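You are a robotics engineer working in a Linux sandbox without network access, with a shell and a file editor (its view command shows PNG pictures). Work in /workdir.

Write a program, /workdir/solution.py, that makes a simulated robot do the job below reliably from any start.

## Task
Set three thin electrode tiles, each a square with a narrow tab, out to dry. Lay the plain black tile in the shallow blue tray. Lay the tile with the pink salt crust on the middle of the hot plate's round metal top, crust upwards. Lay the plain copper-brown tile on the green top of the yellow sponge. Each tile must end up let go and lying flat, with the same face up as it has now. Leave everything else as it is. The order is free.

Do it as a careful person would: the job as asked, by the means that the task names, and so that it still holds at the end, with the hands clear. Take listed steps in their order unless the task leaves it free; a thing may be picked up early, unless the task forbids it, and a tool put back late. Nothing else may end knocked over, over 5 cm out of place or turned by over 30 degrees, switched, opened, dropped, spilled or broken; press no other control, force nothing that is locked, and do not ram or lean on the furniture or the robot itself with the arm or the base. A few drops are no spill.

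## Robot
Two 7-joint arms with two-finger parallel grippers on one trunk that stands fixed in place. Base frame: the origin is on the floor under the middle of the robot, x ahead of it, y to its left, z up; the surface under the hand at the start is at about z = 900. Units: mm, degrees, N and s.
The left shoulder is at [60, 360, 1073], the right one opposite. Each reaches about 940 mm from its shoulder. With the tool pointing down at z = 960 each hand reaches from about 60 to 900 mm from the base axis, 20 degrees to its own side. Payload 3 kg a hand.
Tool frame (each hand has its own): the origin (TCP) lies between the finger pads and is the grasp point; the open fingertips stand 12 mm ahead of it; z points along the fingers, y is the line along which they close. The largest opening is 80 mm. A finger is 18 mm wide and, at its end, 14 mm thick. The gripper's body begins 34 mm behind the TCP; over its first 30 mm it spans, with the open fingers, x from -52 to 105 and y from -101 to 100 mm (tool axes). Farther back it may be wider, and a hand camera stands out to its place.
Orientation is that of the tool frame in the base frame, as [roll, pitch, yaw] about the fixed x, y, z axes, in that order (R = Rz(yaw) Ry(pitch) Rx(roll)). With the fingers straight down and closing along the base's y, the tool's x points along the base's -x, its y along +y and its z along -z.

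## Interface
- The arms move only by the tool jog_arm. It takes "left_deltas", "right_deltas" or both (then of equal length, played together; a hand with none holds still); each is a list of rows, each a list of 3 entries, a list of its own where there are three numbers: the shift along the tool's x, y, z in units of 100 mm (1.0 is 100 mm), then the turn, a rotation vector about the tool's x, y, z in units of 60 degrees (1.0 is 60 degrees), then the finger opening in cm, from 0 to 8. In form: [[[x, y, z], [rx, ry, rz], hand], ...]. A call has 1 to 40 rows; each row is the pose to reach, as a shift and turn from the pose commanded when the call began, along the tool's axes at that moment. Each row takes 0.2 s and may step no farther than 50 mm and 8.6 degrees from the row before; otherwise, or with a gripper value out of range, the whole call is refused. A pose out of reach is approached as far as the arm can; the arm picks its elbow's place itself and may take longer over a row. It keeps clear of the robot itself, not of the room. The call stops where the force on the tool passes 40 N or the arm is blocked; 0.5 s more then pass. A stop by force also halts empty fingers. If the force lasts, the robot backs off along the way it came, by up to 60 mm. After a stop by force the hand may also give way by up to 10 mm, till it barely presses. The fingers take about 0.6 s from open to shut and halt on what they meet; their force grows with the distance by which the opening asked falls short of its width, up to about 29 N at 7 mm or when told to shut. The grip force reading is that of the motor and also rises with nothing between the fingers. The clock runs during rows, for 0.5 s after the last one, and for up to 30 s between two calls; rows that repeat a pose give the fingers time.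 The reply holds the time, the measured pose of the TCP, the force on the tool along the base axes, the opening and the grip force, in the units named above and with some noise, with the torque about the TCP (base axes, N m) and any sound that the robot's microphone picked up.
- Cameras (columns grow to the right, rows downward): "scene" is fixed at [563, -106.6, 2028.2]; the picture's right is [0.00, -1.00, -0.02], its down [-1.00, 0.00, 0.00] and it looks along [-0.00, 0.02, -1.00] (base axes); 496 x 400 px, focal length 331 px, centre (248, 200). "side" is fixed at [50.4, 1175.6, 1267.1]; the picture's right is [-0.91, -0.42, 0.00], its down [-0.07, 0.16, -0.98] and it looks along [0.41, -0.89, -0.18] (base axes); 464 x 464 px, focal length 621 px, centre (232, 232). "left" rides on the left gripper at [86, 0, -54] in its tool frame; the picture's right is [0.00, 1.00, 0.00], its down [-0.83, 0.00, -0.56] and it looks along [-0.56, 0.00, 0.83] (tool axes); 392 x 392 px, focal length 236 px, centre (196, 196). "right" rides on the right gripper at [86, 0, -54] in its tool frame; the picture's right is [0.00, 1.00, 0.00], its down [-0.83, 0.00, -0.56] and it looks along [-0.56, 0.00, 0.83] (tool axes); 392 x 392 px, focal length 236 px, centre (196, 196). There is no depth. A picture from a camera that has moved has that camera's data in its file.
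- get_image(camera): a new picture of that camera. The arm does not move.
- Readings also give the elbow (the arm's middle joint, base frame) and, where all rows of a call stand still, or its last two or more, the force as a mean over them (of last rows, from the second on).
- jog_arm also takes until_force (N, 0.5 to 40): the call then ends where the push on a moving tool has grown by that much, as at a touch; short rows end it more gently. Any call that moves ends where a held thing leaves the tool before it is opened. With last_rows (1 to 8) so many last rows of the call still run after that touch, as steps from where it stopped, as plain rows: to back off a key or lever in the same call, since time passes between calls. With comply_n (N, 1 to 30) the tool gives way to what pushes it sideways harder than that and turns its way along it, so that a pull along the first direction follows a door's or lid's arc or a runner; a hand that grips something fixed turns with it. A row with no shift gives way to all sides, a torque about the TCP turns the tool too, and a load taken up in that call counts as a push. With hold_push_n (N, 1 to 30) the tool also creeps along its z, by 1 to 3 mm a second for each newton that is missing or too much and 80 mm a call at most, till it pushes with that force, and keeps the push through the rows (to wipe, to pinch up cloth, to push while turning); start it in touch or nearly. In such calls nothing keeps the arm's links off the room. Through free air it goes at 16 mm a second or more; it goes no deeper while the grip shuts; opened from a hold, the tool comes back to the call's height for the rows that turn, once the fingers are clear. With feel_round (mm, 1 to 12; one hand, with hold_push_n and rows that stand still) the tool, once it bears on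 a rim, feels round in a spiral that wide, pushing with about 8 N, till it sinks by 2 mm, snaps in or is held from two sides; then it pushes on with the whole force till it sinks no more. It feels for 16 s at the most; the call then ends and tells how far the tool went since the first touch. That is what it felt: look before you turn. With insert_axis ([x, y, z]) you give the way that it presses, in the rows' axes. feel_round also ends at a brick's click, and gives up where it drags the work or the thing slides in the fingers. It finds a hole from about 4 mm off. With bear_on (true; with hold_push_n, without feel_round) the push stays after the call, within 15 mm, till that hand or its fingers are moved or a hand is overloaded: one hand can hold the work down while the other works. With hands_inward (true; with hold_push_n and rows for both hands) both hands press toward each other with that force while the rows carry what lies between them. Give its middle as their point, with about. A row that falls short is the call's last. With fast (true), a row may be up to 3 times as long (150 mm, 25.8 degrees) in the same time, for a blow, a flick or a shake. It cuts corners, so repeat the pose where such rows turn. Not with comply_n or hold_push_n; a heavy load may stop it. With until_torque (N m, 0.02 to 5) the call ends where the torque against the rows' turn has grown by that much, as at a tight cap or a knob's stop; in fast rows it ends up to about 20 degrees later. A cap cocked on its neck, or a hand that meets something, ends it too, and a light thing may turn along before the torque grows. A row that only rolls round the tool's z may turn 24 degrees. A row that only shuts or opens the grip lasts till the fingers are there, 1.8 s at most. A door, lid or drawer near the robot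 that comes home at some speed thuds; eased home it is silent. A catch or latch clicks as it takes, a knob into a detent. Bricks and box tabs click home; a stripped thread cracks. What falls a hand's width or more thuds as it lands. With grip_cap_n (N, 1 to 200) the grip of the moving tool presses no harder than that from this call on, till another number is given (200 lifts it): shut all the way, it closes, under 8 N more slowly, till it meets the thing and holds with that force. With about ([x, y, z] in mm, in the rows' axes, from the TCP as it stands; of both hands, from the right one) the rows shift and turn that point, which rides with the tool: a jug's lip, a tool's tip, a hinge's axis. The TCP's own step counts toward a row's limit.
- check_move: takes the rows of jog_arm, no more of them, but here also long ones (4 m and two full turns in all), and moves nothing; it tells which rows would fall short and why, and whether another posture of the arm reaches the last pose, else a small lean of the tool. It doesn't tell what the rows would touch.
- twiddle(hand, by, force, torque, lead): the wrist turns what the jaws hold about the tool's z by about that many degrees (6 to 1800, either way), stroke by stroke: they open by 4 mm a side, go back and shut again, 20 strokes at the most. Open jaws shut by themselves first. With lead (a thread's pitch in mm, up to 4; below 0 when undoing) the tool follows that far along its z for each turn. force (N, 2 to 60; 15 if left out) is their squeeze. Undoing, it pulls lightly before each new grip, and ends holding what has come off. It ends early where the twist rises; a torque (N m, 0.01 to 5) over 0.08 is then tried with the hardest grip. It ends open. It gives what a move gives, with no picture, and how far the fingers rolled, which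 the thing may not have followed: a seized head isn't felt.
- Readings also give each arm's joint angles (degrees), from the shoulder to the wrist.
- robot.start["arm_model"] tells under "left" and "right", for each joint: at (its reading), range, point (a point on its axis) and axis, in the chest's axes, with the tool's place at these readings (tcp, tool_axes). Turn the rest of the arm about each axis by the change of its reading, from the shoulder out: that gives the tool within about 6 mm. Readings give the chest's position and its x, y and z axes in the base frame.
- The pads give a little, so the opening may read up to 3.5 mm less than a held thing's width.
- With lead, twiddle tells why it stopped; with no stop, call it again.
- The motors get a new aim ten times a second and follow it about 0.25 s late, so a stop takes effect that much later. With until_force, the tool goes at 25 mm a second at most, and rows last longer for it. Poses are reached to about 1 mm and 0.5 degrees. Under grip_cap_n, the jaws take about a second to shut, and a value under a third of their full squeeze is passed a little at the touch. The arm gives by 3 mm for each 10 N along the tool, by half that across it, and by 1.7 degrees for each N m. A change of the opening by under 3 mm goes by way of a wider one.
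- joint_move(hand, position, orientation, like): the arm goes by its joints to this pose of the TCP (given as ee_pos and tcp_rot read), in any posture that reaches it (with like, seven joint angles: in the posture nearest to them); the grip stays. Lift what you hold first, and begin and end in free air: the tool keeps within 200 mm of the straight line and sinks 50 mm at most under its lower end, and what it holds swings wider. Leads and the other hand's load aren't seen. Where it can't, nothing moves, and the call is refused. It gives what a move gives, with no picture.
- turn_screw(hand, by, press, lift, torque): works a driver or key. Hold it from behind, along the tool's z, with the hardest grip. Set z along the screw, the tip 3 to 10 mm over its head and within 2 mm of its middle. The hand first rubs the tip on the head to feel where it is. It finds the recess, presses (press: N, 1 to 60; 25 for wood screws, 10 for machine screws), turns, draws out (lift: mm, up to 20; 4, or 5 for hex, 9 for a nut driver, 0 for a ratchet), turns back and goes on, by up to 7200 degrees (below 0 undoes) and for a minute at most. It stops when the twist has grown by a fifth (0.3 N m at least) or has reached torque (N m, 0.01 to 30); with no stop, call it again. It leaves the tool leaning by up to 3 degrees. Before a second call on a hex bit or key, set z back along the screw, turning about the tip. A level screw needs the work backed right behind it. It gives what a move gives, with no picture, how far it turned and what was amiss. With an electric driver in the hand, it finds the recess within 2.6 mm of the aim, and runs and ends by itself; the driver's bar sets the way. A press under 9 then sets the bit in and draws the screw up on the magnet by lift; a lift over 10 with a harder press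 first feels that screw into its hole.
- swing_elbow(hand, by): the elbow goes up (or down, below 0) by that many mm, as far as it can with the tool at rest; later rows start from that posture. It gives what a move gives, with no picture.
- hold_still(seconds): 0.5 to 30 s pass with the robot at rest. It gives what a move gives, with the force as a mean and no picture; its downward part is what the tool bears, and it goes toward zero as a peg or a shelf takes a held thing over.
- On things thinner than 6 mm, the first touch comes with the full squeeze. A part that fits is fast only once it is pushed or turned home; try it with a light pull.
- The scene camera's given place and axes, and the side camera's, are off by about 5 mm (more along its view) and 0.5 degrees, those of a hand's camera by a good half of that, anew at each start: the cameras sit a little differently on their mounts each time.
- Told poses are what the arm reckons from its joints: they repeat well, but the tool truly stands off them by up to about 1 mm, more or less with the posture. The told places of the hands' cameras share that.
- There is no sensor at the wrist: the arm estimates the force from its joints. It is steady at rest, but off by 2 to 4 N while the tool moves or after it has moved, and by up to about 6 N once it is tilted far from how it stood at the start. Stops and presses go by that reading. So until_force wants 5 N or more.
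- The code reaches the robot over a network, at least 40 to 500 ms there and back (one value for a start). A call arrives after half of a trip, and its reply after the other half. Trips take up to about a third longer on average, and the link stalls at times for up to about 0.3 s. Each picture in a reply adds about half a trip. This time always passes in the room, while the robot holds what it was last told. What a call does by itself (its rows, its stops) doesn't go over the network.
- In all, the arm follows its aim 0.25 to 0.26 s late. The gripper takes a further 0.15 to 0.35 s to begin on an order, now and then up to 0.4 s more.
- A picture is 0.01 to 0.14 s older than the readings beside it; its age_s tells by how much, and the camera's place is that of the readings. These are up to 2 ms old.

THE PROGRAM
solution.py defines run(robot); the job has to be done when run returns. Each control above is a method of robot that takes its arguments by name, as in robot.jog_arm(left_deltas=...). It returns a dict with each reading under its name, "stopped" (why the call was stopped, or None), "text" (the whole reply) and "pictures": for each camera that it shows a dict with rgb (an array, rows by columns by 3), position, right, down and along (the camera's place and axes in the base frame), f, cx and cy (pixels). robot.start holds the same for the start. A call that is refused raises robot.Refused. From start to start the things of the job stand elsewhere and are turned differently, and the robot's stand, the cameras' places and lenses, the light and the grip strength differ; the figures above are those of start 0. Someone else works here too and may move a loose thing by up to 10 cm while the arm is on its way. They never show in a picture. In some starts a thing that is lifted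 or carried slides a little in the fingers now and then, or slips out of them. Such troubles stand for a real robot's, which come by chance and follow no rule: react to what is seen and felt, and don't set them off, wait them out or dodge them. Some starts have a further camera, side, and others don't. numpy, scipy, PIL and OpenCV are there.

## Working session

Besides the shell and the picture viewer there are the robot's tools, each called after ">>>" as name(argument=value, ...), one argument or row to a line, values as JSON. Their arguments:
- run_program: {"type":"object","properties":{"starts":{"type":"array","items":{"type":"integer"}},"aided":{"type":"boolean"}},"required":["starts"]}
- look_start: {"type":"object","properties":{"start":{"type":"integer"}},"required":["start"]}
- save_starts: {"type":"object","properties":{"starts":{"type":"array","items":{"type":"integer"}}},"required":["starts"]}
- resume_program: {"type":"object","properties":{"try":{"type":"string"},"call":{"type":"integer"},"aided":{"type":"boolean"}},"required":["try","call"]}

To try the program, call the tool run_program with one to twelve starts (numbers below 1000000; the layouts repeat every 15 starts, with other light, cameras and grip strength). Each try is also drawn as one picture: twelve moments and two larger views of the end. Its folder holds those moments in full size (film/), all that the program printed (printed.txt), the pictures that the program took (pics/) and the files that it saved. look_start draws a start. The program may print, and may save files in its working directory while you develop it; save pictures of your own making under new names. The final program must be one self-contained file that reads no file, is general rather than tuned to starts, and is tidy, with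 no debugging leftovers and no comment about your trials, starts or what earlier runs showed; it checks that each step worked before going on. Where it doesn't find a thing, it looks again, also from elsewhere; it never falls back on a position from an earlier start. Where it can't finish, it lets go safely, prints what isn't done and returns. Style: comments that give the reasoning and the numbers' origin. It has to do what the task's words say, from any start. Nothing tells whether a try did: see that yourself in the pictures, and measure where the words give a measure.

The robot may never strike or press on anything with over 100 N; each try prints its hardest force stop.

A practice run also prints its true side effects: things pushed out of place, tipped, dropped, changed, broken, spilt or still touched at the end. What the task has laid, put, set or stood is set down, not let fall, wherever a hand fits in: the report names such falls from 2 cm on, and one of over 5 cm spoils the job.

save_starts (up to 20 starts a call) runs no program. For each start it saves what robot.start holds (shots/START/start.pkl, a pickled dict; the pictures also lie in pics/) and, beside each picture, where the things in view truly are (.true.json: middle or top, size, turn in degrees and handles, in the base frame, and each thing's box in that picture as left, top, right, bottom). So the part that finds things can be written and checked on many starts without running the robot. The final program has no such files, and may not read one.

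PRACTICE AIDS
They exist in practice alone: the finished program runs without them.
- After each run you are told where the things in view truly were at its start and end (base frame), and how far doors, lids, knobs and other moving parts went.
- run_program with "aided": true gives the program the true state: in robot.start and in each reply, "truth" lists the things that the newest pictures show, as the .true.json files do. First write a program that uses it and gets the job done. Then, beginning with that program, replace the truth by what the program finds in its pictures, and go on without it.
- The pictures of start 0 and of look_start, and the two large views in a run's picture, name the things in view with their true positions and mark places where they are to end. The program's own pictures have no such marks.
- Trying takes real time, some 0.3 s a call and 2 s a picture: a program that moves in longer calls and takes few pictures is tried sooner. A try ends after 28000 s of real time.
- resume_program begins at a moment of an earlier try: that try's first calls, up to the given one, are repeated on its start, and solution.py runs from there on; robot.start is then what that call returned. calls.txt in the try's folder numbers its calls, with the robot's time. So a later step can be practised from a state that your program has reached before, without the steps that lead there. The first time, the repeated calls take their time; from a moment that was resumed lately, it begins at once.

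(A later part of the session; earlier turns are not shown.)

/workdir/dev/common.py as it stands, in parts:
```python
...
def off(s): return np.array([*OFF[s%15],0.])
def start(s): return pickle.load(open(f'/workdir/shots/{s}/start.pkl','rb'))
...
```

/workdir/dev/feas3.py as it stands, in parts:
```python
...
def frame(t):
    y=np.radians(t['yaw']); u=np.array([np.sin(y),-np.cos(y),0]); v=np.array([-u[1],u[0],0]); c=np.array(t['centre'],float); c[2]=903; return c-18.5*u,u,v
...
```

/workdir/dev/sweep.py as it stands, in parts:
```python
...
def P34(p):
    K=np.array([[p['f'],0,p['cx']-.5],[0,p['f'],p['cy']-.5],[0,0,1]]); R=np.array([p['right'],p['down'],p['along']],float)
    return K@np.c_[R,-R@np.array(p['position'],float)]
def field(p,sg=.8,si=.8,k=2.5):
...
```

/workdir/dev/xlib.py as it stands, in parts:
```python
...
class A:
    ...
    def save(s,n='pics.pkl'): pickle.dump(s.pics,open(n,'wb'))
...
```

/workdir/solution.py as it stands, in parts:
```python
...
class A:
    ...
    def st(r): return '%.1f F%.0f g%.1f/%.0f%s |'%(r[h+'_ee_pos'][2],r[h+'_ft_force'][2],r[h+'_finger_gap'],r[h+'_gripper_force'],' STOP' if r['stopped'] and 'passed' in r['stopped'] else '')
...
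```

View /tmp/a.png

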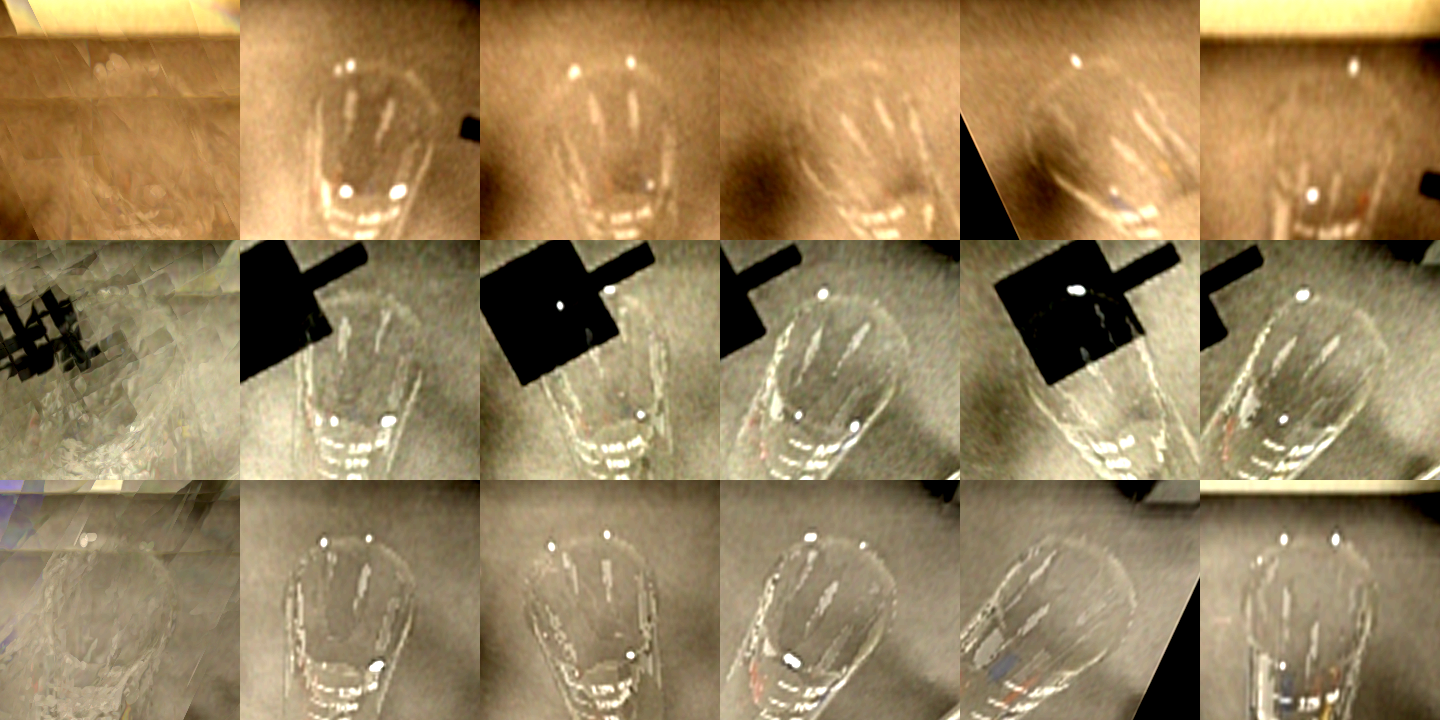

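```bash
cd /workdir; ls -l --time-style=full-iso runs/010_start2 runs/010_start8 | head -30; ls -l --time-style=full-iso dev/e8.py; cd dev; cat > sil.py <<'E'
from sweep import *
def look(F,P,X):
    u=X@P[:,:3].T.astype('f4')+P[:,3].astype('f4'); w=np.maximum(u[...,2],1)
    sh=w.shape; m=(u[...,:2]/w[...,None]).reshape(-1,2); n=len(m); pad=-n%1024
    m=np.concatenate([m,np.zeros((pad,2),'f4')]).reshape(-1,1024,2).astype('f4')
    return cv2.remap(F,m,None,cv2.INTER_LINEAR).reshape(-1,F.shape[-1])[:n].reshape(*sh,-1)
def sides(views,c,r,z):
    # c complex centre, r, z broadcastable
    tot=0
    for F,P,o in views:
        d=(o[0]+1j*o[1]-c).astype('c8'); a=np.minimum(r/np.abs(d),1).astype('f4'); e=d/np.abs(d)*r; out=[]
        for s in(-1,1):
            t=c+e*(a+s*1j*np.sqrt(1-a*a)); X=np.stack(np.broadcast_arrays(t.real,t.imag,z),-1).astype('f4')
            out.append(look(F,P,X)[...,2:])
        tot=tot+np.stack(out)
    return (tot[...,0]/(tot[...,1]+3))
if __name__=='__main__':
  rows=[]
  for s in(1,6,14):
    P=pickle.load(open(f'/workdir/runs/004_start{s}/pics.pkl','rb')); pics=[r['pictures'][c] for c,r in P[1:]]; o=off(s); t=time.time()
    views=[(field(p,.7,.8,2.),P34(p),np.array(p['position'])) for p in pics]
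    xs=np.arange(620,1100,3.)+o[0]; ys=np.arange(-340,400,3.)+o[1]; c=(xs[:,None]+1j*ys).astype('c8'); rs=np.arange(10,42,2.5)
    S=np.array([sides(views,c[...,None],np.float32(r),np.arange(922,965,10.,dtype='f4')).mean(-1).min(0) for r in rs]); print(time.time()-t)
    B=S.max(0); im=cv2.applyColorMap(np.uint8(np.clip(B*500,0,255)),cv2.COLORMAP_TURBO)[::-1,::-1,::-1]; im=cv2.resize(im,None,fx=2,fy=2,interpolation=0); prof=[]
    for k in range(9):
        i,j=np.unravel_index(B.argmax(),B.shape); r=rs[S[:,i,j].argmax()]; print(s,'%.2f'%B[i,j],xs[i]-o[0],ys[j]-o[1],r)
        B[np.abs(c-c[i,j])<r+15]=0
        Q=sides(views,c[i,j],np.arange(5,50,1.,dtype='f4')[None],np.arange(1140,900,-1.5,dtype='f4')[:,None]).mean(0)
        prof.append(cv2.resize(cv2.applyColorMap(np.uint8(np.clip(Q*400,0,255)),cv2.COLORMAP_TURBO)[...,::-1],(110,320)))
    im=np.hstack([im]+prof)
    for z in(62,76,95,153): im[int((240-z)/.75),500::5]=255
    rows.append(im)
  save(np.vstack(rows))
E
python sil.py
```

```text
runs/010_start2:
total 1404
-rw-r--r-- 1 agent agent    5132 1970-01-01 00:00:00.000000000 +0000 calls.txt
drwxr-xr-x 2 agent agent    4096 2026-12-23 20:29:27.132617077 +0000 film
-rw-r--r-- 1 agent agent 1407519 1970-01-01 00:00:00.000000000 +0000 film.png
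-rw-r--r-- 1 agent agent    1170 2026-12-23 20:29:11.904616349 +0000 log.txt
drwxr-xr-x 2 agent agent    4096 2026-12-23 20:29:10.825450304 +0000 pics
-rw-r--r-- 1 agent agent       0 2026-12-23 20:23:23.340599686 +0000 printed.txt
-rw-r--r-- 1 agent agent    4954 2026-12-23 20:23:23.023509120 +0000 solution.py

runs/010_start8:
total 1196
-rw-r--r-- 1 agent agent    5045 1970-01-01 00:00:00.000000000 +0000 calls.txt
drwxr-xr-x 2 agent agent    4096 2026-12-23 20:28:50.208615312 +0000 film
-rw-r--r-- 1 agent agent 1195911 1970-01-01 00:00:00.000000000 +0000 film.png
-rw-r--r-- 1 agent agent    1161 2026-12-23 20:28:34.269649122 +0000 log.txt
drwxr-xr-x 2 agent agent    4096 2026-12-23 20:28:26.872698670 +0000 pics
-rw-r--r-- 1 agent agent       0 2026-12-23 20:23:24.386803511 +0000 printed.txt
-rw-r--r-- 1 agent agent    4954 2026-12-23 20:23:24.077194600 +0000 solution.py
-rw-r--r-- 1 agent agent 1855 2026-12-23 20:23:00.747853997 +0000 dev/e8.py
4.102769374847412
1 0.64 914.0 -148.0 32.5
1 0.64 848.0 -250.0 30.0
1 0.51 734.0 -331.0 10.0
1 0.47 905.0 95.0 35.0
1 0.38 647.0 -256.0 25.0
1 0.36 668.0 -31.0 37.5
1 0.34 1085.0 -244.0 10.0
1 0.33 653.0 -181.0 25.0
1 0.30 1091.0 -130.0 10.0
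4.091099977493286
6 0.62 920.0 -142.0 32.5
6 0.54 908.0 98.0 32.5
6 0.48 950.0 209.0 15.0
6 0.47 851.0 -244.0 30.0
6 0.43 650.0 -34.0 10.0
6 0.43 677.0 -28.0 40.0
6 0.41 962.0 -31.0 25.0
6 0.39 620.0 -31.0 17.5
6 0.36 887.0 -196.0 30.0
4.072136163711548
14 0.62 911.0 104.0 35.0
14 0.57 953.0 215.0 15.0
14 0.54 917.0 -136.0 32.5
14 0.47 959.0 -28.0 25.0
14 0.46 1097.0 -109.0 22.5
14 0.41 671.0 -40.0 40.0
14 0.40 944.0 -79.0 27.5
14 0.34 851.0 -241.0 30.0
14 0.30 974.0 263.0 30.0
```

View /tmp/a.png

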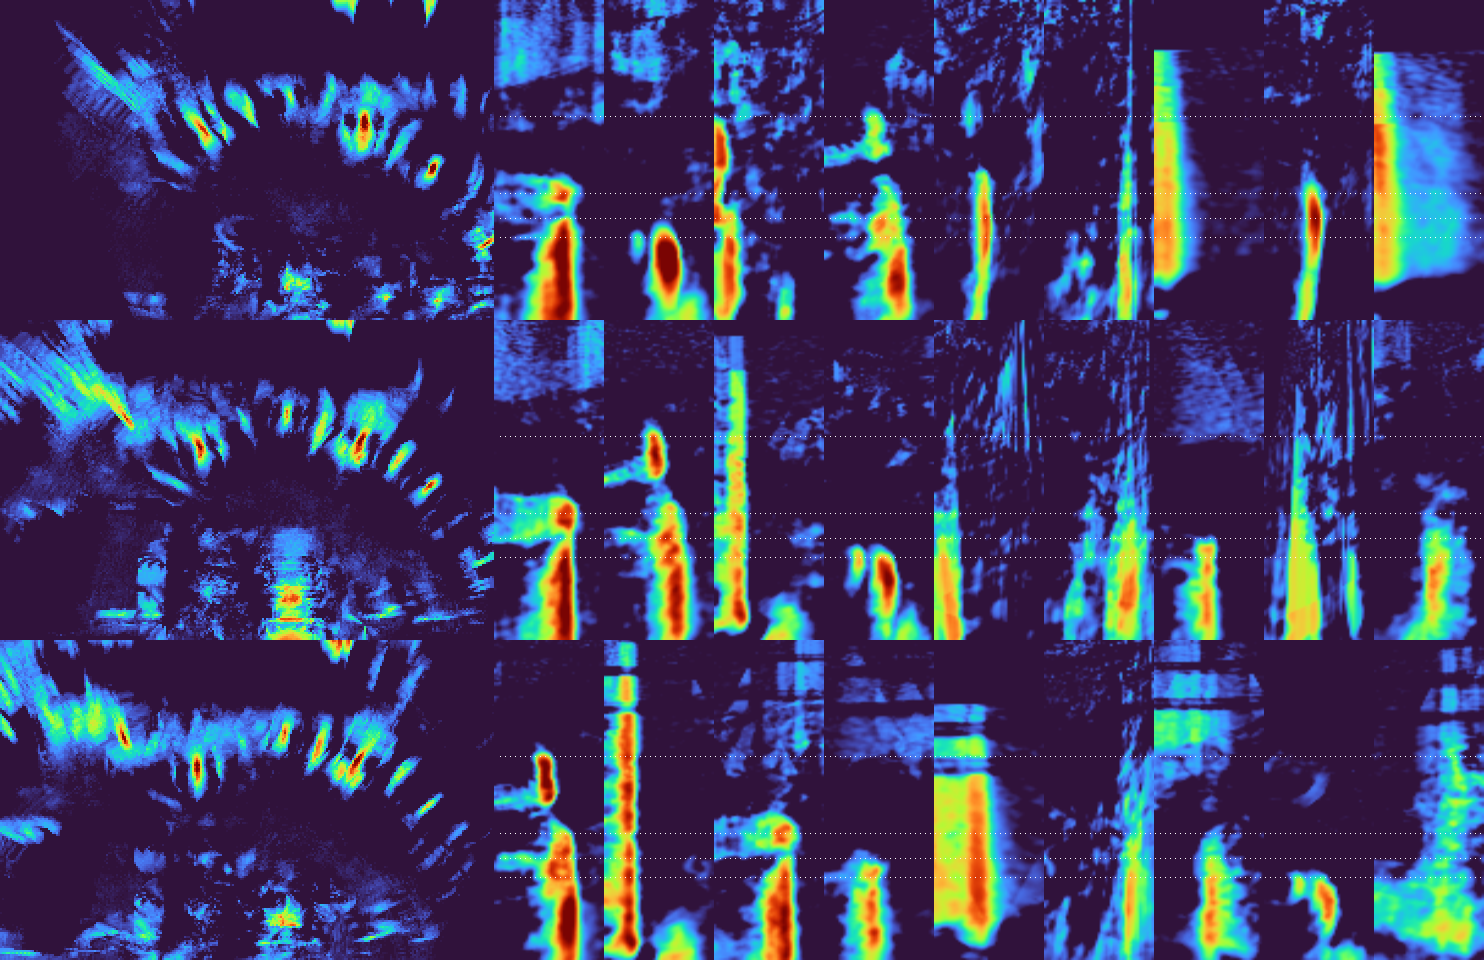

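```bash
mkdir -p /workdir/src; cd /workdir/src; cat > p0_head.py <<'E'
"""Lay three thin electrode tiles out to dry."""
from dataclasses import dataclass
from itertools import combinations, product

import cv2
import numpy as np
from scipy import ndimage
from scipy.optimize import least_squares
from scipy.spatial import cKDTree
from scipy.spatial.transform import Rotation

BENCH = 900.0
HANDS = ("left", "right")


def unit(v):
    return v / np.linalg.norm(v, axis=-1, keepdims=True)


def wrap(angle, period=360):
    return (angle + period / 2) % period - period / 2


def axes_of(pose):
    """Rotation matrices of poses [x, y, z, roll, pitch, yaw]."""
    angles = np.asarray(pose, float)[..., 3:]
    matrices = Rotation.from_euler("xyz", angles.reshape(-1, 3), degrees=True).as_matrix()
    return matrices.reshape(angles.shape + (3,))


def placed(points, pose):
    """Points given in the frame of each pose, in the base frame."""
    pose = np.asarray(pose, float)
    return points[..., :3] @ np.swapaxes(axes_of(pose), -1, -2) + pose[..., None, :3]


def raised(pose, height):
    return pose + np.array([0, 0, height, 0, 0, 0])


def in_steps(path, shift, turn):
    """The poses along a path, at most so many mm and degrees apart; the first is left out."""
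    poses = []
    for a, b in zip(path, path[1:]):
        steps = max(1, np.linalg.norm((b - a)[:3]) / shift, np.linalg.norm((b - a)[3:]) / turn)
        poses.extend(np.linspace(a, b, int(np.ceil(steps)) + 1)[1:])
    return np.array(poses)
E
cat > p1_body.py <<'E'


def ball_row(a, b, radius, count):
    return [(*p, radius) for p in np.linspace(a, b, count)]


HAND_BALLS = np.array(
    [ball for z, r in ((-52, 19), (-75, 22), (-97, 24))
     for ball in ball_row((0, r - 104, z), (0, 104 - r, z), r, 11)]
    + ball_row((92, -4, -65), (92, 4, -65), 19, 2) + ball_row((35, 0, -92), (70, 0, -75), 9, 3)
    + [(-40, y, z, 13) for y in (-7, 7) for z in (-54, -74)]
    + ball_row((0, 0, -127), (0, 0, -157), 44, 2) + ball_row((0, -64, -132), (0, 64, -132), 28, 2))


def finger_balls(gap):
    return np.array([(0, side * (gap / 2 + y), z, r) for side in (-1, 1)
                     for y, z, r in ((7, 3, 9), (9, -12, 10), (16, -27, 12))])


class Chain:
    def __init__(self, start, hand):
        model = start["arm_model"][hand]
        chest, origin = np.array(start["chest axes"], float).T, np.array(start["chest position"])
        self.rest = np.array(model["at"])
        self.limits = np.array(model["range"], float) + [3, -3]
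        self.limits[3, 0] = 48
        self.points = np.array(model["point"]) @ chest.T + origin
        self.axes = unit(np.array(model["axis"]) @ chest.T)
        self.tcp = chest @ model["tcp"] + origin
        self.tool = Rotation.from_matrix(chest @ np.array(model["tool_axes"]).T).as_matrix()
        wrist, flange, down = self.points[5], self.points[6], self.tool[:, 2]
        ahead = self.axes[4] * np.sign(self.axes[4] @ (wrist - self.points[3]))
        side = self.axes[5] * -np.sign(self.axes[5, 1] * self.points[0, 1])
        forearm = (ball_row(wrist + 40 * side, wrist + 80 * side, 48, 2)
                   + ball_row(wrist - 200 * ahead + 15 * side, wrist - 330 * ahead, 57, 3)
                   + ball_row(wrist - 45 * ahead + 92 * side, wrist - 160 * ahead + 65 * side, 40, 4))
        knuckle = (ball_row(wrist, flange - 107 * down, 48, 3)
                   + ball_row(flange - 149 * down, flange - 87 * down, 46, 2))
        self.balls = {4: np.array(forearm), 5: np.array(knuckle)}

    def frames(self, joints):
        turn, shift, frames = np.eye(3), np.zeros(3), []
        for angle, axis, point in zip(np.radians(joints - self.rest).T, self.axes, self.points):
            step = Rotation.from_rotvec(angle[:, None] * axis).as_matrix()
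            shift = shift + (turn @ (point - step @ point)[..., None])[..., 0]
            turn = turn @ step
            frames.append((turn, shift))
        return frames

    def solve(self, poses, joints, rounds=3):
        wanted = axes_of(poses)
        for _ in range(rounds):
            frames = self.frames(joints)
            turn, shift = frames[-1]
            tcp = turn @ self.tcp + shift
            twist = Rotation.from_matrix(wanted @ np.swapaxes(turn @ self.tool, 1, 2)).as_rotvec()
            error = np.c_[(poses[:, :3] - tcp) / 300, twist]
            jacobian = np.stack([np.c_[np.cross(r @ a, tcp - r @ p - t) / 300, r @ a]
                                 for (r, t), a, p in zip(frames, self.axes, self.points)], 1)
            square = np.swapaxes(jacobian, 1, 2) @ jacobian + 0.002 * np.eye(6)
            step = (jacobian @ np.linalg.solve(square, error[..., None]))[..., 0]
            step /= np.maximum(1, np.abs(step).max(1, keepdims=True) / 0.4)
            joints = np.clip(joints + np.degrees(step), *self.limits.T)
        return joints, 300 * np.linalg.norm(error, axis=1)

    def link_balls(self, joints):
        frames = self.frames(joints)
        centres = [balls[:, :3] @ np.swapaxes(frames[i][0], 1, 2) + frames[i][1][:, None]
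                   for i, balls in self.balls.items()]
        return np.concatenate(centres, 1), np.concatenate([b[:, 3] for b in self.balls.values()])


class Arm:
    def __init__(self, robot, hand):
        self.robot, self.hand, self.chain = robot, hand, Chain(robot.start, hand)
        self.side = 1 if hand == "left" else -1
        self.mount = np.zeros(6)
        self.opening = 80.0
        self.pose = np.array([0, 0, 0, 180, 0, 180.0])
        self.read(robot.start)

    def read(self, reply):
        angles = self.pose[3:] + wrap(np.array(reply[self.hand + "_tcp_rot"]) - self.pose[3:])
        self.pose = np.r_[reply[self.hand + "_ee_pos"], angles]
        self.joints = np.array(reply[self.hand + "_joint angles"], float)
        self.gap = reply[self.hand + "_finger_gap"]
        self.stop = reply.get("stopped")

    def rows(self, poses):
        axes = axes_of(self.pose)
        shifts = (poses[:, :3] - self.pose[:3]) @ axes / 100
        turns = Rotation.from_matrix(axes.T @ axes_of(poses)).as_rotvec(degrees=True) / 60
        return {self.hand + "_deltas": [[s.tolist(), t.tolist(), self.opening / 10]
                                        for s, t in zip(shifts, turns)]}

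    def move(self, *path, step=45, opening=None, wait=0, **options):
        self.opening = self.opening if opening is None else float(opening)
        path = [self.pose, *path] + [path[-1]] * wait
        poses = in_steps(path, step, 8)
        for first in range(0, len(poses), 38):
            part = poses[first:first + 38]
            if first:
                part = np.r_[in_steps([self.pose, part[0]], 49, 8.4)[-2:], part[1:]]
            before = self.pose
            reply = self.robot.jog_arm(**self.rows(part), **options)
            at = np.array(reply[self.hand + "_ee_pos"]), axes_of(np.r_[0, 0, 0, reply[self.hand + "_tcp_rot"]])
            tried = np.r_[[before], part]
            apart = (np.linalg.norm(tried[:, :3] - at[0], axis=1)
                     + 100 * np.linalg.norm(axes_of(tried) - at[1], axis=(1, 2)))
            self.pose = tried[apart.argmin()]
            self.read(reply)
            if self.stop or np.linalg.norm(self.pose[:3] - part[-1, :3]) > 12:
                return False
        return True
E
cat > t_survey.py <<'E'

import pickle
def run(robot):
    arms={h:Arm(robot,h) for h in HANDS}; out=[]; L=open('log.txt','w')
    def park(a): a.move(np.array([330,520*a.side,1150,180,0,180.]))
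    park(arms['right'])
    for h in HANDS:
        a=arms[h]; s=a.side; st=[]
        for y in (450,320,190,60): st.append((300,y,-30,0))
        for y,w in ((60,70),(190,-70),(320,70),(450,-70)): st.append((420,y,-25,w))
        for y in (450,320,190,60): st.append((540,y,-12,0))
        for y in (40,170,300,430): st.append((650,y,0,-35))
        for y in (370,240,110,-20): st.append((650,y,-10,35))
        for x,y,pitch,w in st:
            p=np.array([x,y*s,1150,180,pitch,180+w*s]); ok=a.move(p,wait=1)
            r=robot.get_image(camera=h); out.append((h,a.pose,a.gap,r['pictures'][h],r.get('truth')))
            print(h,p,ok,np.round(a.pose-p,1),a.joints,file=L)
        park(a)
    r=robot.get_image(camera='scene'); out.append(('scene',None,None,r['pictures']['scene'],r.get('truth')))
    pickle.dump((robot.start,out),open('survey.pkl','wb'))
E
cat p0_head.py p1_body.py t_survey.py > ../solution.py
```

```text
(no output)
```

>>> run_program(
  starts=[1,6,14,0,11,7],
  aided=true,
)

```text
start 1: the program ran to its end; ended at 104 s after 84 calls; force stops 0; side effects: none; picture: runs/011_start1/film.png
truly, at the start (base frame, mm): graphite electrode middle [861.0, -142.0, 901.0], turned 164.0 degrees; parts tray middle [280.0, 220.0, 911.0], turned -23.0 degrees; salt-crusted titanium electrode middle [527.0, 87.0, 900.0], turned -98.0 degrees; hot plate top [580.0, 400.0, 980.0], turned -90.0 degrees; copper electrode middle [255.0, -199.0, 900.0], turned 71.0 degrees; sponge middle [345.0, -361.0, 916.0]; red screw cap middle [500.0, -250.0, 971.0], turned -90.0 degrees; yellow screw cap middle [505.0, -175.0, 971.0], turned -90.0 degrees; meter probe middle [585.0, -324.0, 985.0], turned -90.0 degrees; white screw cap middle [490.0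, -308.0, 971.0], turned -90.0 degrees; blue bottle cap middle [760.0, 100.0, 1040.0], turned -175.0 degrees; red buffer jar middle [500.0, -250.0, 937.0], turned -90.0 degrees; yellow buffer jar middle [505.0, -175.0, 937.0], turned -90.0 degrees; bench scale middle [585.0, 225.0, 909.0], turned -90.0 degrees; sample jar middle [490.0, -308.0, 937.0], turned -90.0 degrees; bench scale tare button middle [511.0, 176.0, 919.0], slid to -0.0 (shut 0.0, open 2.0)
truly, at the end (base frame, mm): graphite electrode middle [861.0, -142.0, 901.0], turned 164.0 degrees; parts tray middle [280.0, 220.0, 911.0], turned -23.0 degrees; salt-crusted titanium electrode middle [527.0, 87.0, 900.0], turned -98.0 degrees; hot plate top [580.0, 400.0, 980.0], turned -90.0 degrees; copper electrode middle [255.0, -199.0, 900.0], turned 71.0 degrees; sponge middle [345.0, -361.0, 916.0]; green banana plug middle [527.0, -602.0, 1025.0], turned -90.0 degrees; counter zero key middle [500.0, -642.0, 983.0], slid to -0.0 (shut 0.0, open 2.0); bath time knob middle [466.0, 575.0, 926.0], turned to 0.0 degrees (shut 0.0, open 270.0); supply power switch middle [497.0, -538.0, 935.0], turned to -12.0 degrees (shut -12.0, open 12.0); yellow banana plug middle [545.0, -640.0, 1025.0], turned -90.0 degrees; green test lead middle [436.0, -767.0, 1095.0]; output key middle [500.0, -574.0, 936.0], slid to -0.0 (shut 0.0, open 2.0); bath start key middle [475.0, 625.0, 928.0], slid to -0.0 (shut 0.0, open 2.0); stirring rod middle [472.0, 480.0, 903.0], turned -90.0 degrees; current knob middle [491.0, -630.0, 936.0], turned to 0.0 degrees (shut 0.0, open 270.0)
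truly, parts that move: bench scale tare button slides from 0 (shut) to 2 (open) mm: -0 at the start, -0 to -0 on the way, -0 at the end; current knob turns from 0 (shut) to 270 (open) degrees: 0 at the start, 0 to 0 on the way, 0 at the end; heat knob turns from 0 (shut) to 270 (open) degrees: 0 at the start, 0 to 0 on the way, 0 at the end; bath time knob turns from 0 (shut) to 270 (open) degrees: 0 at the start, 0 to 0 on the way, 0 at the end; calibration key slides from 0 (shut) to 2 (open) mm: -0 at the start, -0 to -0 on the way, -0 at the end; bath start key slides from 0 (shut) to 2 (open) mm: -0 at the start, -0 to -0 on the way, -0 at the end; meter power key slides from 0 (shut) to 2 (open) mm: -0 at the start, -0 to -0 on the way, -0 at the end; supply power switch turns from -12 (shut) to 12 (open) degrees: -12 at the start, -12 to -12 on the way, -12 at the end

start 6: the program ran to its end; ended at 98 s after 84 calls; force stops 0; side effects: none; picture: runs/011_start6/film.png
truly, at the start (base frame, mm): graphite electrode middle [907.0, -99.0, 901.0], turned 29.0 degrees; parts tray middle [271.0, -14.0, 911.0], turned -5.0 degrees; salt-crusted titanium electrode middle [527.0, -13.0, 900.0], turned -98.0 degrees; hot plate top [580.0, 300.0, 980.0], turned -90.0 degrees; copper electrode middle [277.0, -228.0, 900.0], turned -161.0 degrees; sponge middle [347.0, -387.0, 916.0]; red screw cap middle [500.0, -350.0, 971.0], turned -90.0 degrees; white screw cap middle [490.0, -408.0, 971.0], turned -90.0 degrees; meter probe middle [585.0, -424.0, 985.0], turned -90.0 degrees; yellow screw cap middle [505.0, -275.0, 971.0], turned -90.0 degrees; red buffer jar middle [500.0, -350.0, 937.0], turned -90.0 degrees; sample jar middle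 [490.0, -408.0, 937.0], turned -90.0 degrees; yellow buffer jar middle [505.0, -275.0, 937.0], turned -90.0 degrees; meter power key middle [545.0, -475.0, 934.0], slid to -0.0 (shut 0.0, open 2.0); hot plate middle [573.0, 300.0, 940.0], turned -90.0 degrees; heat knob middle [476.0, 260.0, 932.0], turned to 0.0 degrees (shut 0.0, open 270.0)
truly, at the end (base frame, mm): graphite electrode middle [907.0, -99.0, 901.0], turned 29.0 degrees; parts tray middle [271.0, -14.0, 911.0], turned -5.0 degrees; salt-crusted titanium electrode middle [527.0, -13.0, 900.0], turned -98.0 degrees; hot plate top [580.0, 300.0, 980.0], turned -90.0 degrees; copper electrode middle [277.0, -228.0, 900.0], turned -161.0 degrees; sponge middle [347.0, -387.0, 916.0]; white screw cap middle [490.0, -408.0, 971.0], turned -90.0 degrees; bath time knob middle [466.0, 475.0, 926.0], turned to 0.0 degrees (shut 0.0, open 270.0); sample jar middle [490.0, -408.0, 937.0], turned -90.0 degrees; supply power switch middle [497.0, -638.0, 935.0], turned to -12.0 degrees (shut -12.0, open 12.0); red screw cap middle [500.0, -350.0, 971.0], turned -90.0 degrees; ultrasonic bath middle [552.0, 530.0, 965.0], turned -90.0 degrees; calibration key middle [545.0, -525.0, 934.0], slid to -0.0 (shut 0.0, open 2.0); meter power key middle [545.0, -475.0, 934.0], slid to -0.0 (shut 0.0, open 2.0); output key middle [500.0, -674.0, 936.0], slid to -0.0 (shut 0.0, open 2.0); meter probe middle [585.0, -424.0, 985.0], turned -90.0 degrees
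truly, parts that move: meter power key slides from 0 (shut) to 2 (open) mm: -0 at the start, -0 to -0 on the way, -0 at the end; heat knob turns from 0 (shut) to 270 (open) degrees: 0 at the start, 0 to 0 on the way, 0 at the end; bench scale tare button slides from 0 (shut) to 2 (open) mm: -0 at the start, -0 to -0 on the way, -0 at the end; calibration key slides from 0 (shut) to 2 (open) mm: -0 at the start, -0 to -0 on the way, -0 at the end; bath time knob turns from 0 (shut) to 270 (open) degrees: 0 at the start, 0 to 0 on the way, 0 at the end; bath start key slides from 0 (shut) to 2 (open) mm: -0 at the start, -0 to -0 on the way, -0 at the end; dial turns from 0 (shut) to 355 (open) degrees: 0 at the start, 0 to 0 on the way, 0 at the end; supply power switch turns from -12 (shut) to 12 (open) degrees: -12 at the start, -12 to -12 on the way, -12 at the end

start 14: the program ran to its end; ended at 97 s after 84 calls; force stops 0; side effects: none; picture: runs/011_start14/film.png
truly, at the start (base frame, mm): graphite electrode middle [880.0, 182.0, 901.0], turned -58.0 degrees; parts tray middle [393.0, 215.0, 911.0], turned -127.0 degrees; salt-crusted titanium electrode middle [527.0, 187.0, 900.0], turned -98.0 degrees; hot plate top [580.0, 500.0, 980.0], turned -90.0 degrees; copper electrode middle [388.0, -48.0, 900.0], turned 82.0 degrees; sponge middle [315.0, -313.0, 916.0]; meter probe middle [585.0, -224.0, 985.0], turned -90.0 degrees; yellow screw cap middle [505.0, -75.0, 971.0], turned -90.0 degrees; red screw cap middle [500.0, -150.0, 971.0], turned -90.0 degrees; dial middle [700.0, -145.0, 948.0], turned to 0.0 degrees (shut 0.0, open 355.0); thumb nut middle [575.0, 20.0, 933.0], turned -90.0 degrees; yellow buffer jar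 middle [505.0, -75.0, 937.0], turned -90.0 degrees; white screw cap middle [490.0, -208.0, 971.0], turned -90.0 degrees; kitchen timer middle [700.0, -145.0, 917.0], turned -90.0 degrees; red buffer jar middle [500.0, -150.0, 937.0], turned -90.0 degrees; large beaker middle [770.0, -40.0, 947.0], turned -90.0 degrees
truly, at the end (base frame, mm): graphite electrode middle [880.0, 182.0, 901.0], turned -58.0 degrees; parts tray middle [393.0, 215.0, 911.0], turned -127.0 degrees; salt-crusted titanium electrode middle [527.0, 187.0, 900.0], turned -98.0 degrees; hot plate top [580.0, 500.0, 980.0], turned -90.0 degrees; copper electrode middle [388.0, -48.0, 900.0], turned 82.0 degrees; sponge middle [315.0, -313.0, 916.0]; green test lead middle [436.0, -667.0, 1095.0]; green banana plug middle [527.0, -502.0, 1025.0], turned -90.0 degrees; counter zero key middle [500.0, -542.0, 983.0], slid to -0.0 (shut 0.0, open 2.0); yellow banana plug middle [545.0, -540.0, 1025.0], turned -90.0 degrees; current knob middle [491.0, -530.0, 936.0], turned to 0.0 degrees (shut 0.0, open 270.0); heat knob middle [476.0, 460.0, 932.0], turned to 0.0 degrees (shut 0.0, open 270.0); output key middle [500.0, -474.0, 936.0], slid to -0.0 (shut 0.0, open 2.0); supply power switch middle [497.0, -438.0, 935.0], turned to -12.0 degrees (shut -12.0, open 12.0); stirring rod middle [472.0, 580.0, 903.0], turned -90.0 degrees; pump direction switch middle [313.0, -795.0, 1039.0], turned to 0.0 degrees (shut -25.0, open 25.0)
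truly, parts that move: dial turns from 0 (shut) to 355 (open) degrees: 0 at the start, 0 to 0 on the way, 0 at the end; current knob turns from 0 (shut) to 270 (open) degrees: 0 at the start, 0 to 0 on the way, 0 at the end; bench scale tare button slides from 0 (shut) to 2 (open) mm: -0 at the start, -0 to -0 on the way, -0 at the end; output key slides from 0 (shut) to 2 (open) mm: -0 at the start, -0 to -0 on the way, -0 at the end; supply power switch turns from -12 (shut) to 12 (open) degrees: -12 at the start, -12 to -12 on the way, -12 at the end; heat knob turns from 0 (shut) to 270 (open) degrees: 0 at the start, 0 to 0 on the way, 0 at the end; pump direction switch turns from -25 (shut) to 25 (open) degrees: 0 at the start, 0 to 0 on the way, 0 at the end; bath time knob turns from 0 (shut) to 270 (open) degrees: 0 at the start, 0 to 0 on the way, 0 at the end

start 0: the program ran to its end; ended at 119 s after 84 calls; force stops 0; side effects: none; picture: runs/011_start0/film.png
truly, at the start (base frame, mm): graphite electrode middle [812.0, -112.0, 901.0], turned -32.0 degrees; parts tray middle [446.0, 138.0, 911.0], turned 12.0 degrees; salt-crusted titanium electrode middle [677.0, 88.0, 900.0], turned -98.0 degrees; hot plate top [730.0, 400.0, 980.0], turned -90.0 degrees; copper electrode middle [381.0, -12.0, 900.0], turned -12.0 degrees; sponge middle [579.0, -477.0, 916.0]; white screw cap middle [640.0, -308.0, 971.0], turned -90.0 degrees; red screw cap middle [650.0, -250.0, 971.0], turned -90.0 degrees; sample jar middle [640.0, -308.0, 937.0], turned -90.0 degrees; yellow screw cap middle [655.0, -175.0, 971.0], turned -90.0 degrees; red buffer jar middle [650.0, -250.0, 937.0], turned -90.0 degrees; meter probe middle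 [735.0, -324.0, 985.0], turned -90.0 degrees; yellow buffer jar middle [655.0, -175.0, 937.0], turned -90.0 degrees; meter power key middle [695.0, -375.0, 934.0], slid to -0.0 (shut 0.0, open 2.0); calibration key middle [695.0, -425.0, 934.0], slid to -0.0 (shut 0.0, open 2.0); heat knob middle [626.0, 360.0, 932.0], turned to 0.0 degrees (shut 0.0, open 270.0)
truly, at the end (base frame, mm): graphite electrode middle [812.0, -112.0, 901.0], turned -32.0 degrees; parts tray middle [446.0, 138.0, 911.0], turned 12.0 degrees; salt-crusted titanium electrode middle [677.0, 88.0, 900.0], turned -98.0 degrees; hot plate top [730.0, 400.0, 980.0], turned -90.0 degrees; copper electrode middle [381.0, -12.0, 900.0], turned -12.0 degrees; sponge middle [579.0, -477.0, 916.0]; green test lead middle [586.0, -767.0, 1095.0]; bath time knob middle [616.0, 575.0, 926.0], turned to 0.0 degrees (shut 0.0, open 270.0); green banana plug middle [677.0, -602.0, 1025.0], turned -90.0 degrees; counter zero key middle [650.0, -642.0, 983.0], slid to -0.0 (shut 0.0, open 2.0); supply power switch middle [648.0, -538.0, 935.0], turned to -12.0 degrees (shut -12.0, open 12.0); bath start key middle [625.0, 625.0, 928.0], slid to -0.0 (shut 0.0, open 2.0); stirring rod middle [622.0, 480.0, 903.0], turned -90.0 degrees; output key middle [650.0, -574.0, 936.0], slid to -0.0 (shut 0.0, open 2.0); current knob middle [641.0, -630.0, 936.0], turned to 0.0 degrees (shut 0.0, open 270.0); yellow banana plug middle [695.0, -640.0, 1025.0], turned -90.0 degrees
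truly, parts that move: meter power key slides from 0 (shut) to 2 (open) mm: -0 at the start, -0 to -0 on the way, -0 at the end; calibration key slides from 0 (shut) to 2 (open) mm: -0 at the start, -0 to -0 on the way, -0 at the end; heat knob turns from 0 (shut) to 270 (open) degrees: 0 at the start, 0 to 0 on the way, 0 at the end; bench scale tare button slides from 0 (shut) to 2 (open) mm: -0 at the start, -0 to -0 on the way, -0 at the end; current knob turns from 0 (shut) to 270 (open) degrees: 0 at the start, 0 to 0 on the way, 0 at the end; bath time knob turns from 0 (shut) to 270 (open) degrees: 0 at the start, 0 to 0 on the way, 0 at the end; bath start key slides from 0 (shut) to 2 (open) mm: -0 at the start, -0 to -0 on the way, -0 at the end; supply power switch turns from -12 (shut) to 12 (open) degrees: -12 at the start, -12 to -12 on the way, -12 at the end

start 11: the program ran to its end; ended at 104 s after 84 calls; force stops 0; side effects: none; picture: runs/011_start11/film.png
truly, at the start (base frame, mm): graphite electrode middle [754.0, -3.0, 901.0], turned 170.0 degrees; parts tray middle [514.0, 125.0, 911.0], turned 81.0 degrees; salt-crusted titanium electrode middle [627.0, 137.0, 900.0], turned -98.0 degrees; hot plate top [680.0, 450.0, 980.0], turned -90.0 degrees; copper electrode middle [485.0, -242.0, 900.0], turned 154.0 degrees; sponge middle [531.0, -429.0, 916.0]; red screw cap middle [600.0, -200.0, 971.0], turned -90.0 degrees; yellow screw cap middle [605.0, -125.0, 971.0], turned -90.0 degrees; white screw cap middle [590.0, -258.0, 971.0], turned -90.0 degrees; red buffer jar middle [600.0, -200.0, 937.0], turned -90.0 degrees; yellow buffer jar middle [605.0, -125.0, 937.0], turned -90.0 degrees; sample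 jar middle [590.0, -258.0, 937.0], turned -90.0 degrees; meter probe middle [685.0, -274.0, 985.0], turned -90.0 degrees; thumb nut middle [595.0, -30.0, 933.0], turned -90.0 degrees; bench scale tare button middle [611.0, 226.0, 919.0], slid to -0.0 (shut 0.0, open 2.0); heat knob middle [576.0, 410.0, 932.0], turned to 0.0 degrees (shut 0.0, open 270.0)
truly, at the end (base frame, mm): graphite electrode middle [754.0, -3.0, 901.0], turned 170.0 degrees; parts tray middle [514.0, 125.0, 911.0], turned 81.0 degrees; salt-crusted titanium electrode middle [627.0, 137.0, 900.0], turned -98.0 degrees; hot plate top [680.0, 450.0, 980.0], turned -90.0 degrees; copper electrode middle [485.0, -242.0, 900.0], turned 154.0 degrees; sponge middle [531.0, -429.0, 916.0]; green test lead middle [536.0, -717.0, 1095.0]; green banana plug middle [627.0, -552.0, 1025.0], turned -90.0 degrees; counter zero key middle [600.0, -592.0, 983.0], slid to -0.0 (shut 0.0, open 2.0); bath time knob middle [566.0, 625.0, 926.0], turned to 0.0 degrees (shut 0.0, open 270.0); current knob middle [591.0, -580.0, 936.0], turned to 0.0 degrees (shut 0.0, open 270.0); yellow banana plug middle [645.0, -590.0, 1025.0], turned -90.0 degrees; supply power switch middle [597.0, -488.0, 935.0], turned to -12.0 degrees (shut -12.0, open 12.0); output key middle [600.0, -524.0, 936.0], slid to -0.0 (shut 0.0, open 2.0); stirring rod middle [572.0, 530.0, 903.0], turned -90.0 degrees; heat knob middle [576.0, 410.0, 932.0], turned to 0.0 degrees (shut 0.0, open 270.0)
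truly, parts that move: bench scale tare button slides from 0 (shut) to 2 (open) mm: -0 at the start, -0 to -0 on the way, -0 at the end; heat knob turns from 0 (shut) to 270 (open) degrees: 0 at the start, 0 to 0 on the way, 0 at the end; current knob turns from 0 (shut) to 270 (open) degrees: 0 at the start, 0 to 0 on the way, 0 at the end; bath time knob turns from 0 (shut) to 270 (open) degrees: 0 at the start, 0 to 0 on the way, 0 at the end; calibration key slides from 0 (shut) to 2 (open) mm: -0 at the start, -0 to -0 on the way, -0 at the end; bath start key slides from 0 (shut) to 2 (open) mm: -0 at the start, -0 to -0 on the way, -0 at the end; meter power key slides from 0 (shut) to 2 (open) mm: -0 at the start, -0 to -0 on the way, -0 at the end; supply power switch turns from -12 (shut) to 12 (open) degrees: -12 at the start, -12 to -12 on the way, -12 at the end

start 7: the program ran to its end; ended at 98 s after 84 calls; force stops 0; side effects: none; picture: runs/011_start7/film.png
truly, at the start (base frame, mm): graphite electrode middle [697.0, -127.0, 901.0], turned 152.0 degrees; parts tray middle [366.0, 57.0, 911.0], turned 47.0 degrees; salt-crusted titanium electrode middle [627.0, 137.0, 900.0], turned -98.0 degrees; hot plate top [680.0, 450.0, 980.0], turned -90.0 degrees; copper electrode middle [502.0, 6.0, 900.0], turned -108.0 degrees; sponge middle [400.0, -427.0, 916.0]; meter probe middle [685.0, -274.0, 985.0], turned -90.0 degrees; white screw cap middle [590.0, -258.0, 971.0], turned -90.0 degrees; red screw cap middle [600.0, -200.0, 971.0], turned -90.0 degrees; yellow screw cap middle [605.0, -125.0, 971.0], turned -90.0 degrees; sample jar middle [590.0, -258.0, 937.0], turned -90.0 degrees; red buffer jar middle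 [600.0, -200.0, 937.0], turned -90.0 degrees; meter power key middle [645.0, -325.0, 934.0], slid to -0.0 (shut 0.0, open 2.0); acidity meter middle [685.0, -330.0, 940.0], turned -90.0 degrees; heat knob middle [576.0, 410.0, 932.0], turned to 0.0 degrees (shut 0.0, open 270.0); calibration key middle [645.0, -375.0, 934.0], slid to -0.0 (shut 0.0, open 2.0)
truly, at the end (base frame, mm): graphite electrode middle [697.0, -127.0, 901.0], turned 152.0 degrees; parts tray middle [366.0, 57.0, 911.0], turned 47.0 degrees; salt-crusted titanium electrode middle [627.0, 137.0, 900.0], turned -98.0 degrees; hot plate top [680.0, 450.0, 980.0], turned -90.0 degrees; copper electrode middle [502.0, 6.0, 900.0], turned -108.0 degrees; sponge middle [400.0, -427.0, 916.0]; green test lead middle [536.0, -717.0, 1095.0]; green banana plug middle [627.0, -552.0, 1025.0], turned -90.0 degrees; counter zero key middle [600.0, -592.0, 983.0], slid to -0.0 (shut 0.0, open 2.0); bath time knob middle [566.0, 625.0, 926.0], turned to 0.0 degrees (shut 0.0, open 270.0); stirring rod middle [572.0, 530.0, 903.0], turned -90.0 degrees; current knob middle [591.0, -580.0, 936.0], turned to 0.0 degrees (shut 0.0, open 270.0); heat knob middle [576.0, 410.0, 932.0], turned to 0.0 degrees (shut 0.0, open 270.0); yellow banana plug middle [645.0, -590.0, 1025.0], turned -90.0 degrees; supply power switch middle [597.0, -488.0, 935.0], turned to -12.0 degrees (shut -12.0, open 12.0); output key middle [600.0, -524.0, 936.0], slid to -0.0 (shut 0.0, open 2.0)
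truly, parts that move: meter power key slides from 0 (shut) to 2 (open) mm: -0 at the start, -0 to -0 on the way, -0 at the end; heat knob turns from 0 (shut) to 270 (open) degrees: 0 at the start, 0 to 0 on the way, 0 at the end; calibration key slides from 0 (shut) to 2 (open) mm: -0 at the start, -0 to -0 on the way, -0 at the end; bench scale tare button slides from 0 (shut) to 2 (open) mm: -0 at the start, -0 to -0 on the way, -0 at the end; counter zero key slides from 0 (shut) to 2 (open) mm: -0 at the start, -0 to -0 on the way, -0 at the end; current knob turns from 0 (shut) to 270 (open) degrees: 0 at the start, 0 to 0 on the way, 0 at the end; supply power switch turns from -12 (shut) to 12 (open) degrees: -12 at the start, -12 to -12 on the way, -12 at the end; output key slides from 0 (shut) to 2 (open) mm: -0 at the start, -0 to -0 on the way, -0 at the end
```

```bash
cd /workdir; cut -c1-200 runs/011_start1/log.txt | awk 'NR%3==1'; grep -c False runs/011*/log.txt; cd dev; cat > v7.py <<'E'
from common import *
st,P=pickle.load(open('/workdir/runs/011_start6/survey.pkl','rb'))
ims=[cv2.resize(p[3]['rgb'],(196,196),interpolation=cv2.INTER_AREA) for p in P[:40]]
save(np.vstack([np.hstack(ims[i:i+8]) for i in range(0,40,8)]))
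E
python v7.py
```

```text
left [ 300  450 1150  180  -30  180] True [-0.3 -0.3 -0.4  0.1  0.1 -0.1] [ -0.6 -35.9 -10.7 138.2 -10.5 107.   -8.2]
left [ 300   60 1150  180  -30  180] True [-0.3  0.1  0.6  0.1  0.  -0.2] [ 14.5 -19.1  22.9 124.2  24.1  98.8  32.9]
left [ 420  320 1150  180  -25  250] True [-0.4 -0.1 -0.1  0.1 -0.1 -0.2] [-12.9 -29.9   5.9 136.4  25.   86.4  57.2]
left [ 540  320 1150  180  -12  180] True [ 0.1 -0.3 -0.1 -0.1  0.1  0.1] [  3.1  -6.5   1.3 112.4   1.   86.    4.3]
left [ 650   40 1150  180    0  145] True [ 0.3  0.6 -0.2 -0.3  0.   0.2] [15.6 21.8 16.4 78.3 -6.4 80.8 -2.9]
left [ 650  430 1150  180    0  145] True [-0.9  0.4 -0.3  0.1  0.1  0.1] [ -8.2   5.7   1.4  99.7   0.   74.7 -41.6]
left [ 650  110 1150  180  -10  215] True [ 0.2  0.6  0.1 -0.1 -0.2 -0.1] [12.7 19.3  9.4 80.4  5.4 86.3 56. ]
right [ 300 -320 1150  180  -30  180] True [ 0.3  0.8 -0.7  0.   0.1  0. ] [-1.000e-01 -3.700e+01  5.200e+00  1.394e+02  5.000e+00  1.074e+02
right [ 300  -60 1150  180  -30  180] True [ 0.4 -0.6  0.6 -0.1 -0.2  0. ] [  9.2 -19.7  27.3 123.9  25.2  99.6  31.6]
right [ 420 -320 1150  180  -25  110] True [ 0.4  0.1 -1.  -0.1 -0.1  0.3] [-18.8 -30.1  10.7 136.1  26.9  87.5  55. ]
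right [ 540 -320 1150  180  -12  180] True [-0.5  0.5  0.3  0.   0.1  0.3] [ -4.   -6.7   8.  112.5   1.7  86.    3.3]
right [ 650  -40 1150  180    0  215] True [ 0.8  0.3 -0.5 -0.4 -0.1  0.3] [10.5 22.8 23.  77.8 -8.4 81.3 -2.2]
right [ 650 -430 1150  180    0  215] True [-0.3  0.4  0.2  0.1  0.1 -0.1] [-13.8   5.7   7.4  99.7  -0.8  74.5 -41.2]
right [ 650 -110 1150  180  -10  145] True [-0.9  0.  -0.2  0.1  0.   0.2] [ 5.6 19.6 18.4 80.8  2.3 85.9 57.8]
runs/011_start0/log.txt:0
runs/011_start1/log.txt:0
runs/011_start11/log.txt:0
runs/011_start14/log.txt:0
runs/011_start6/log.txt:0
runs/011_start7/log.txt:0
```

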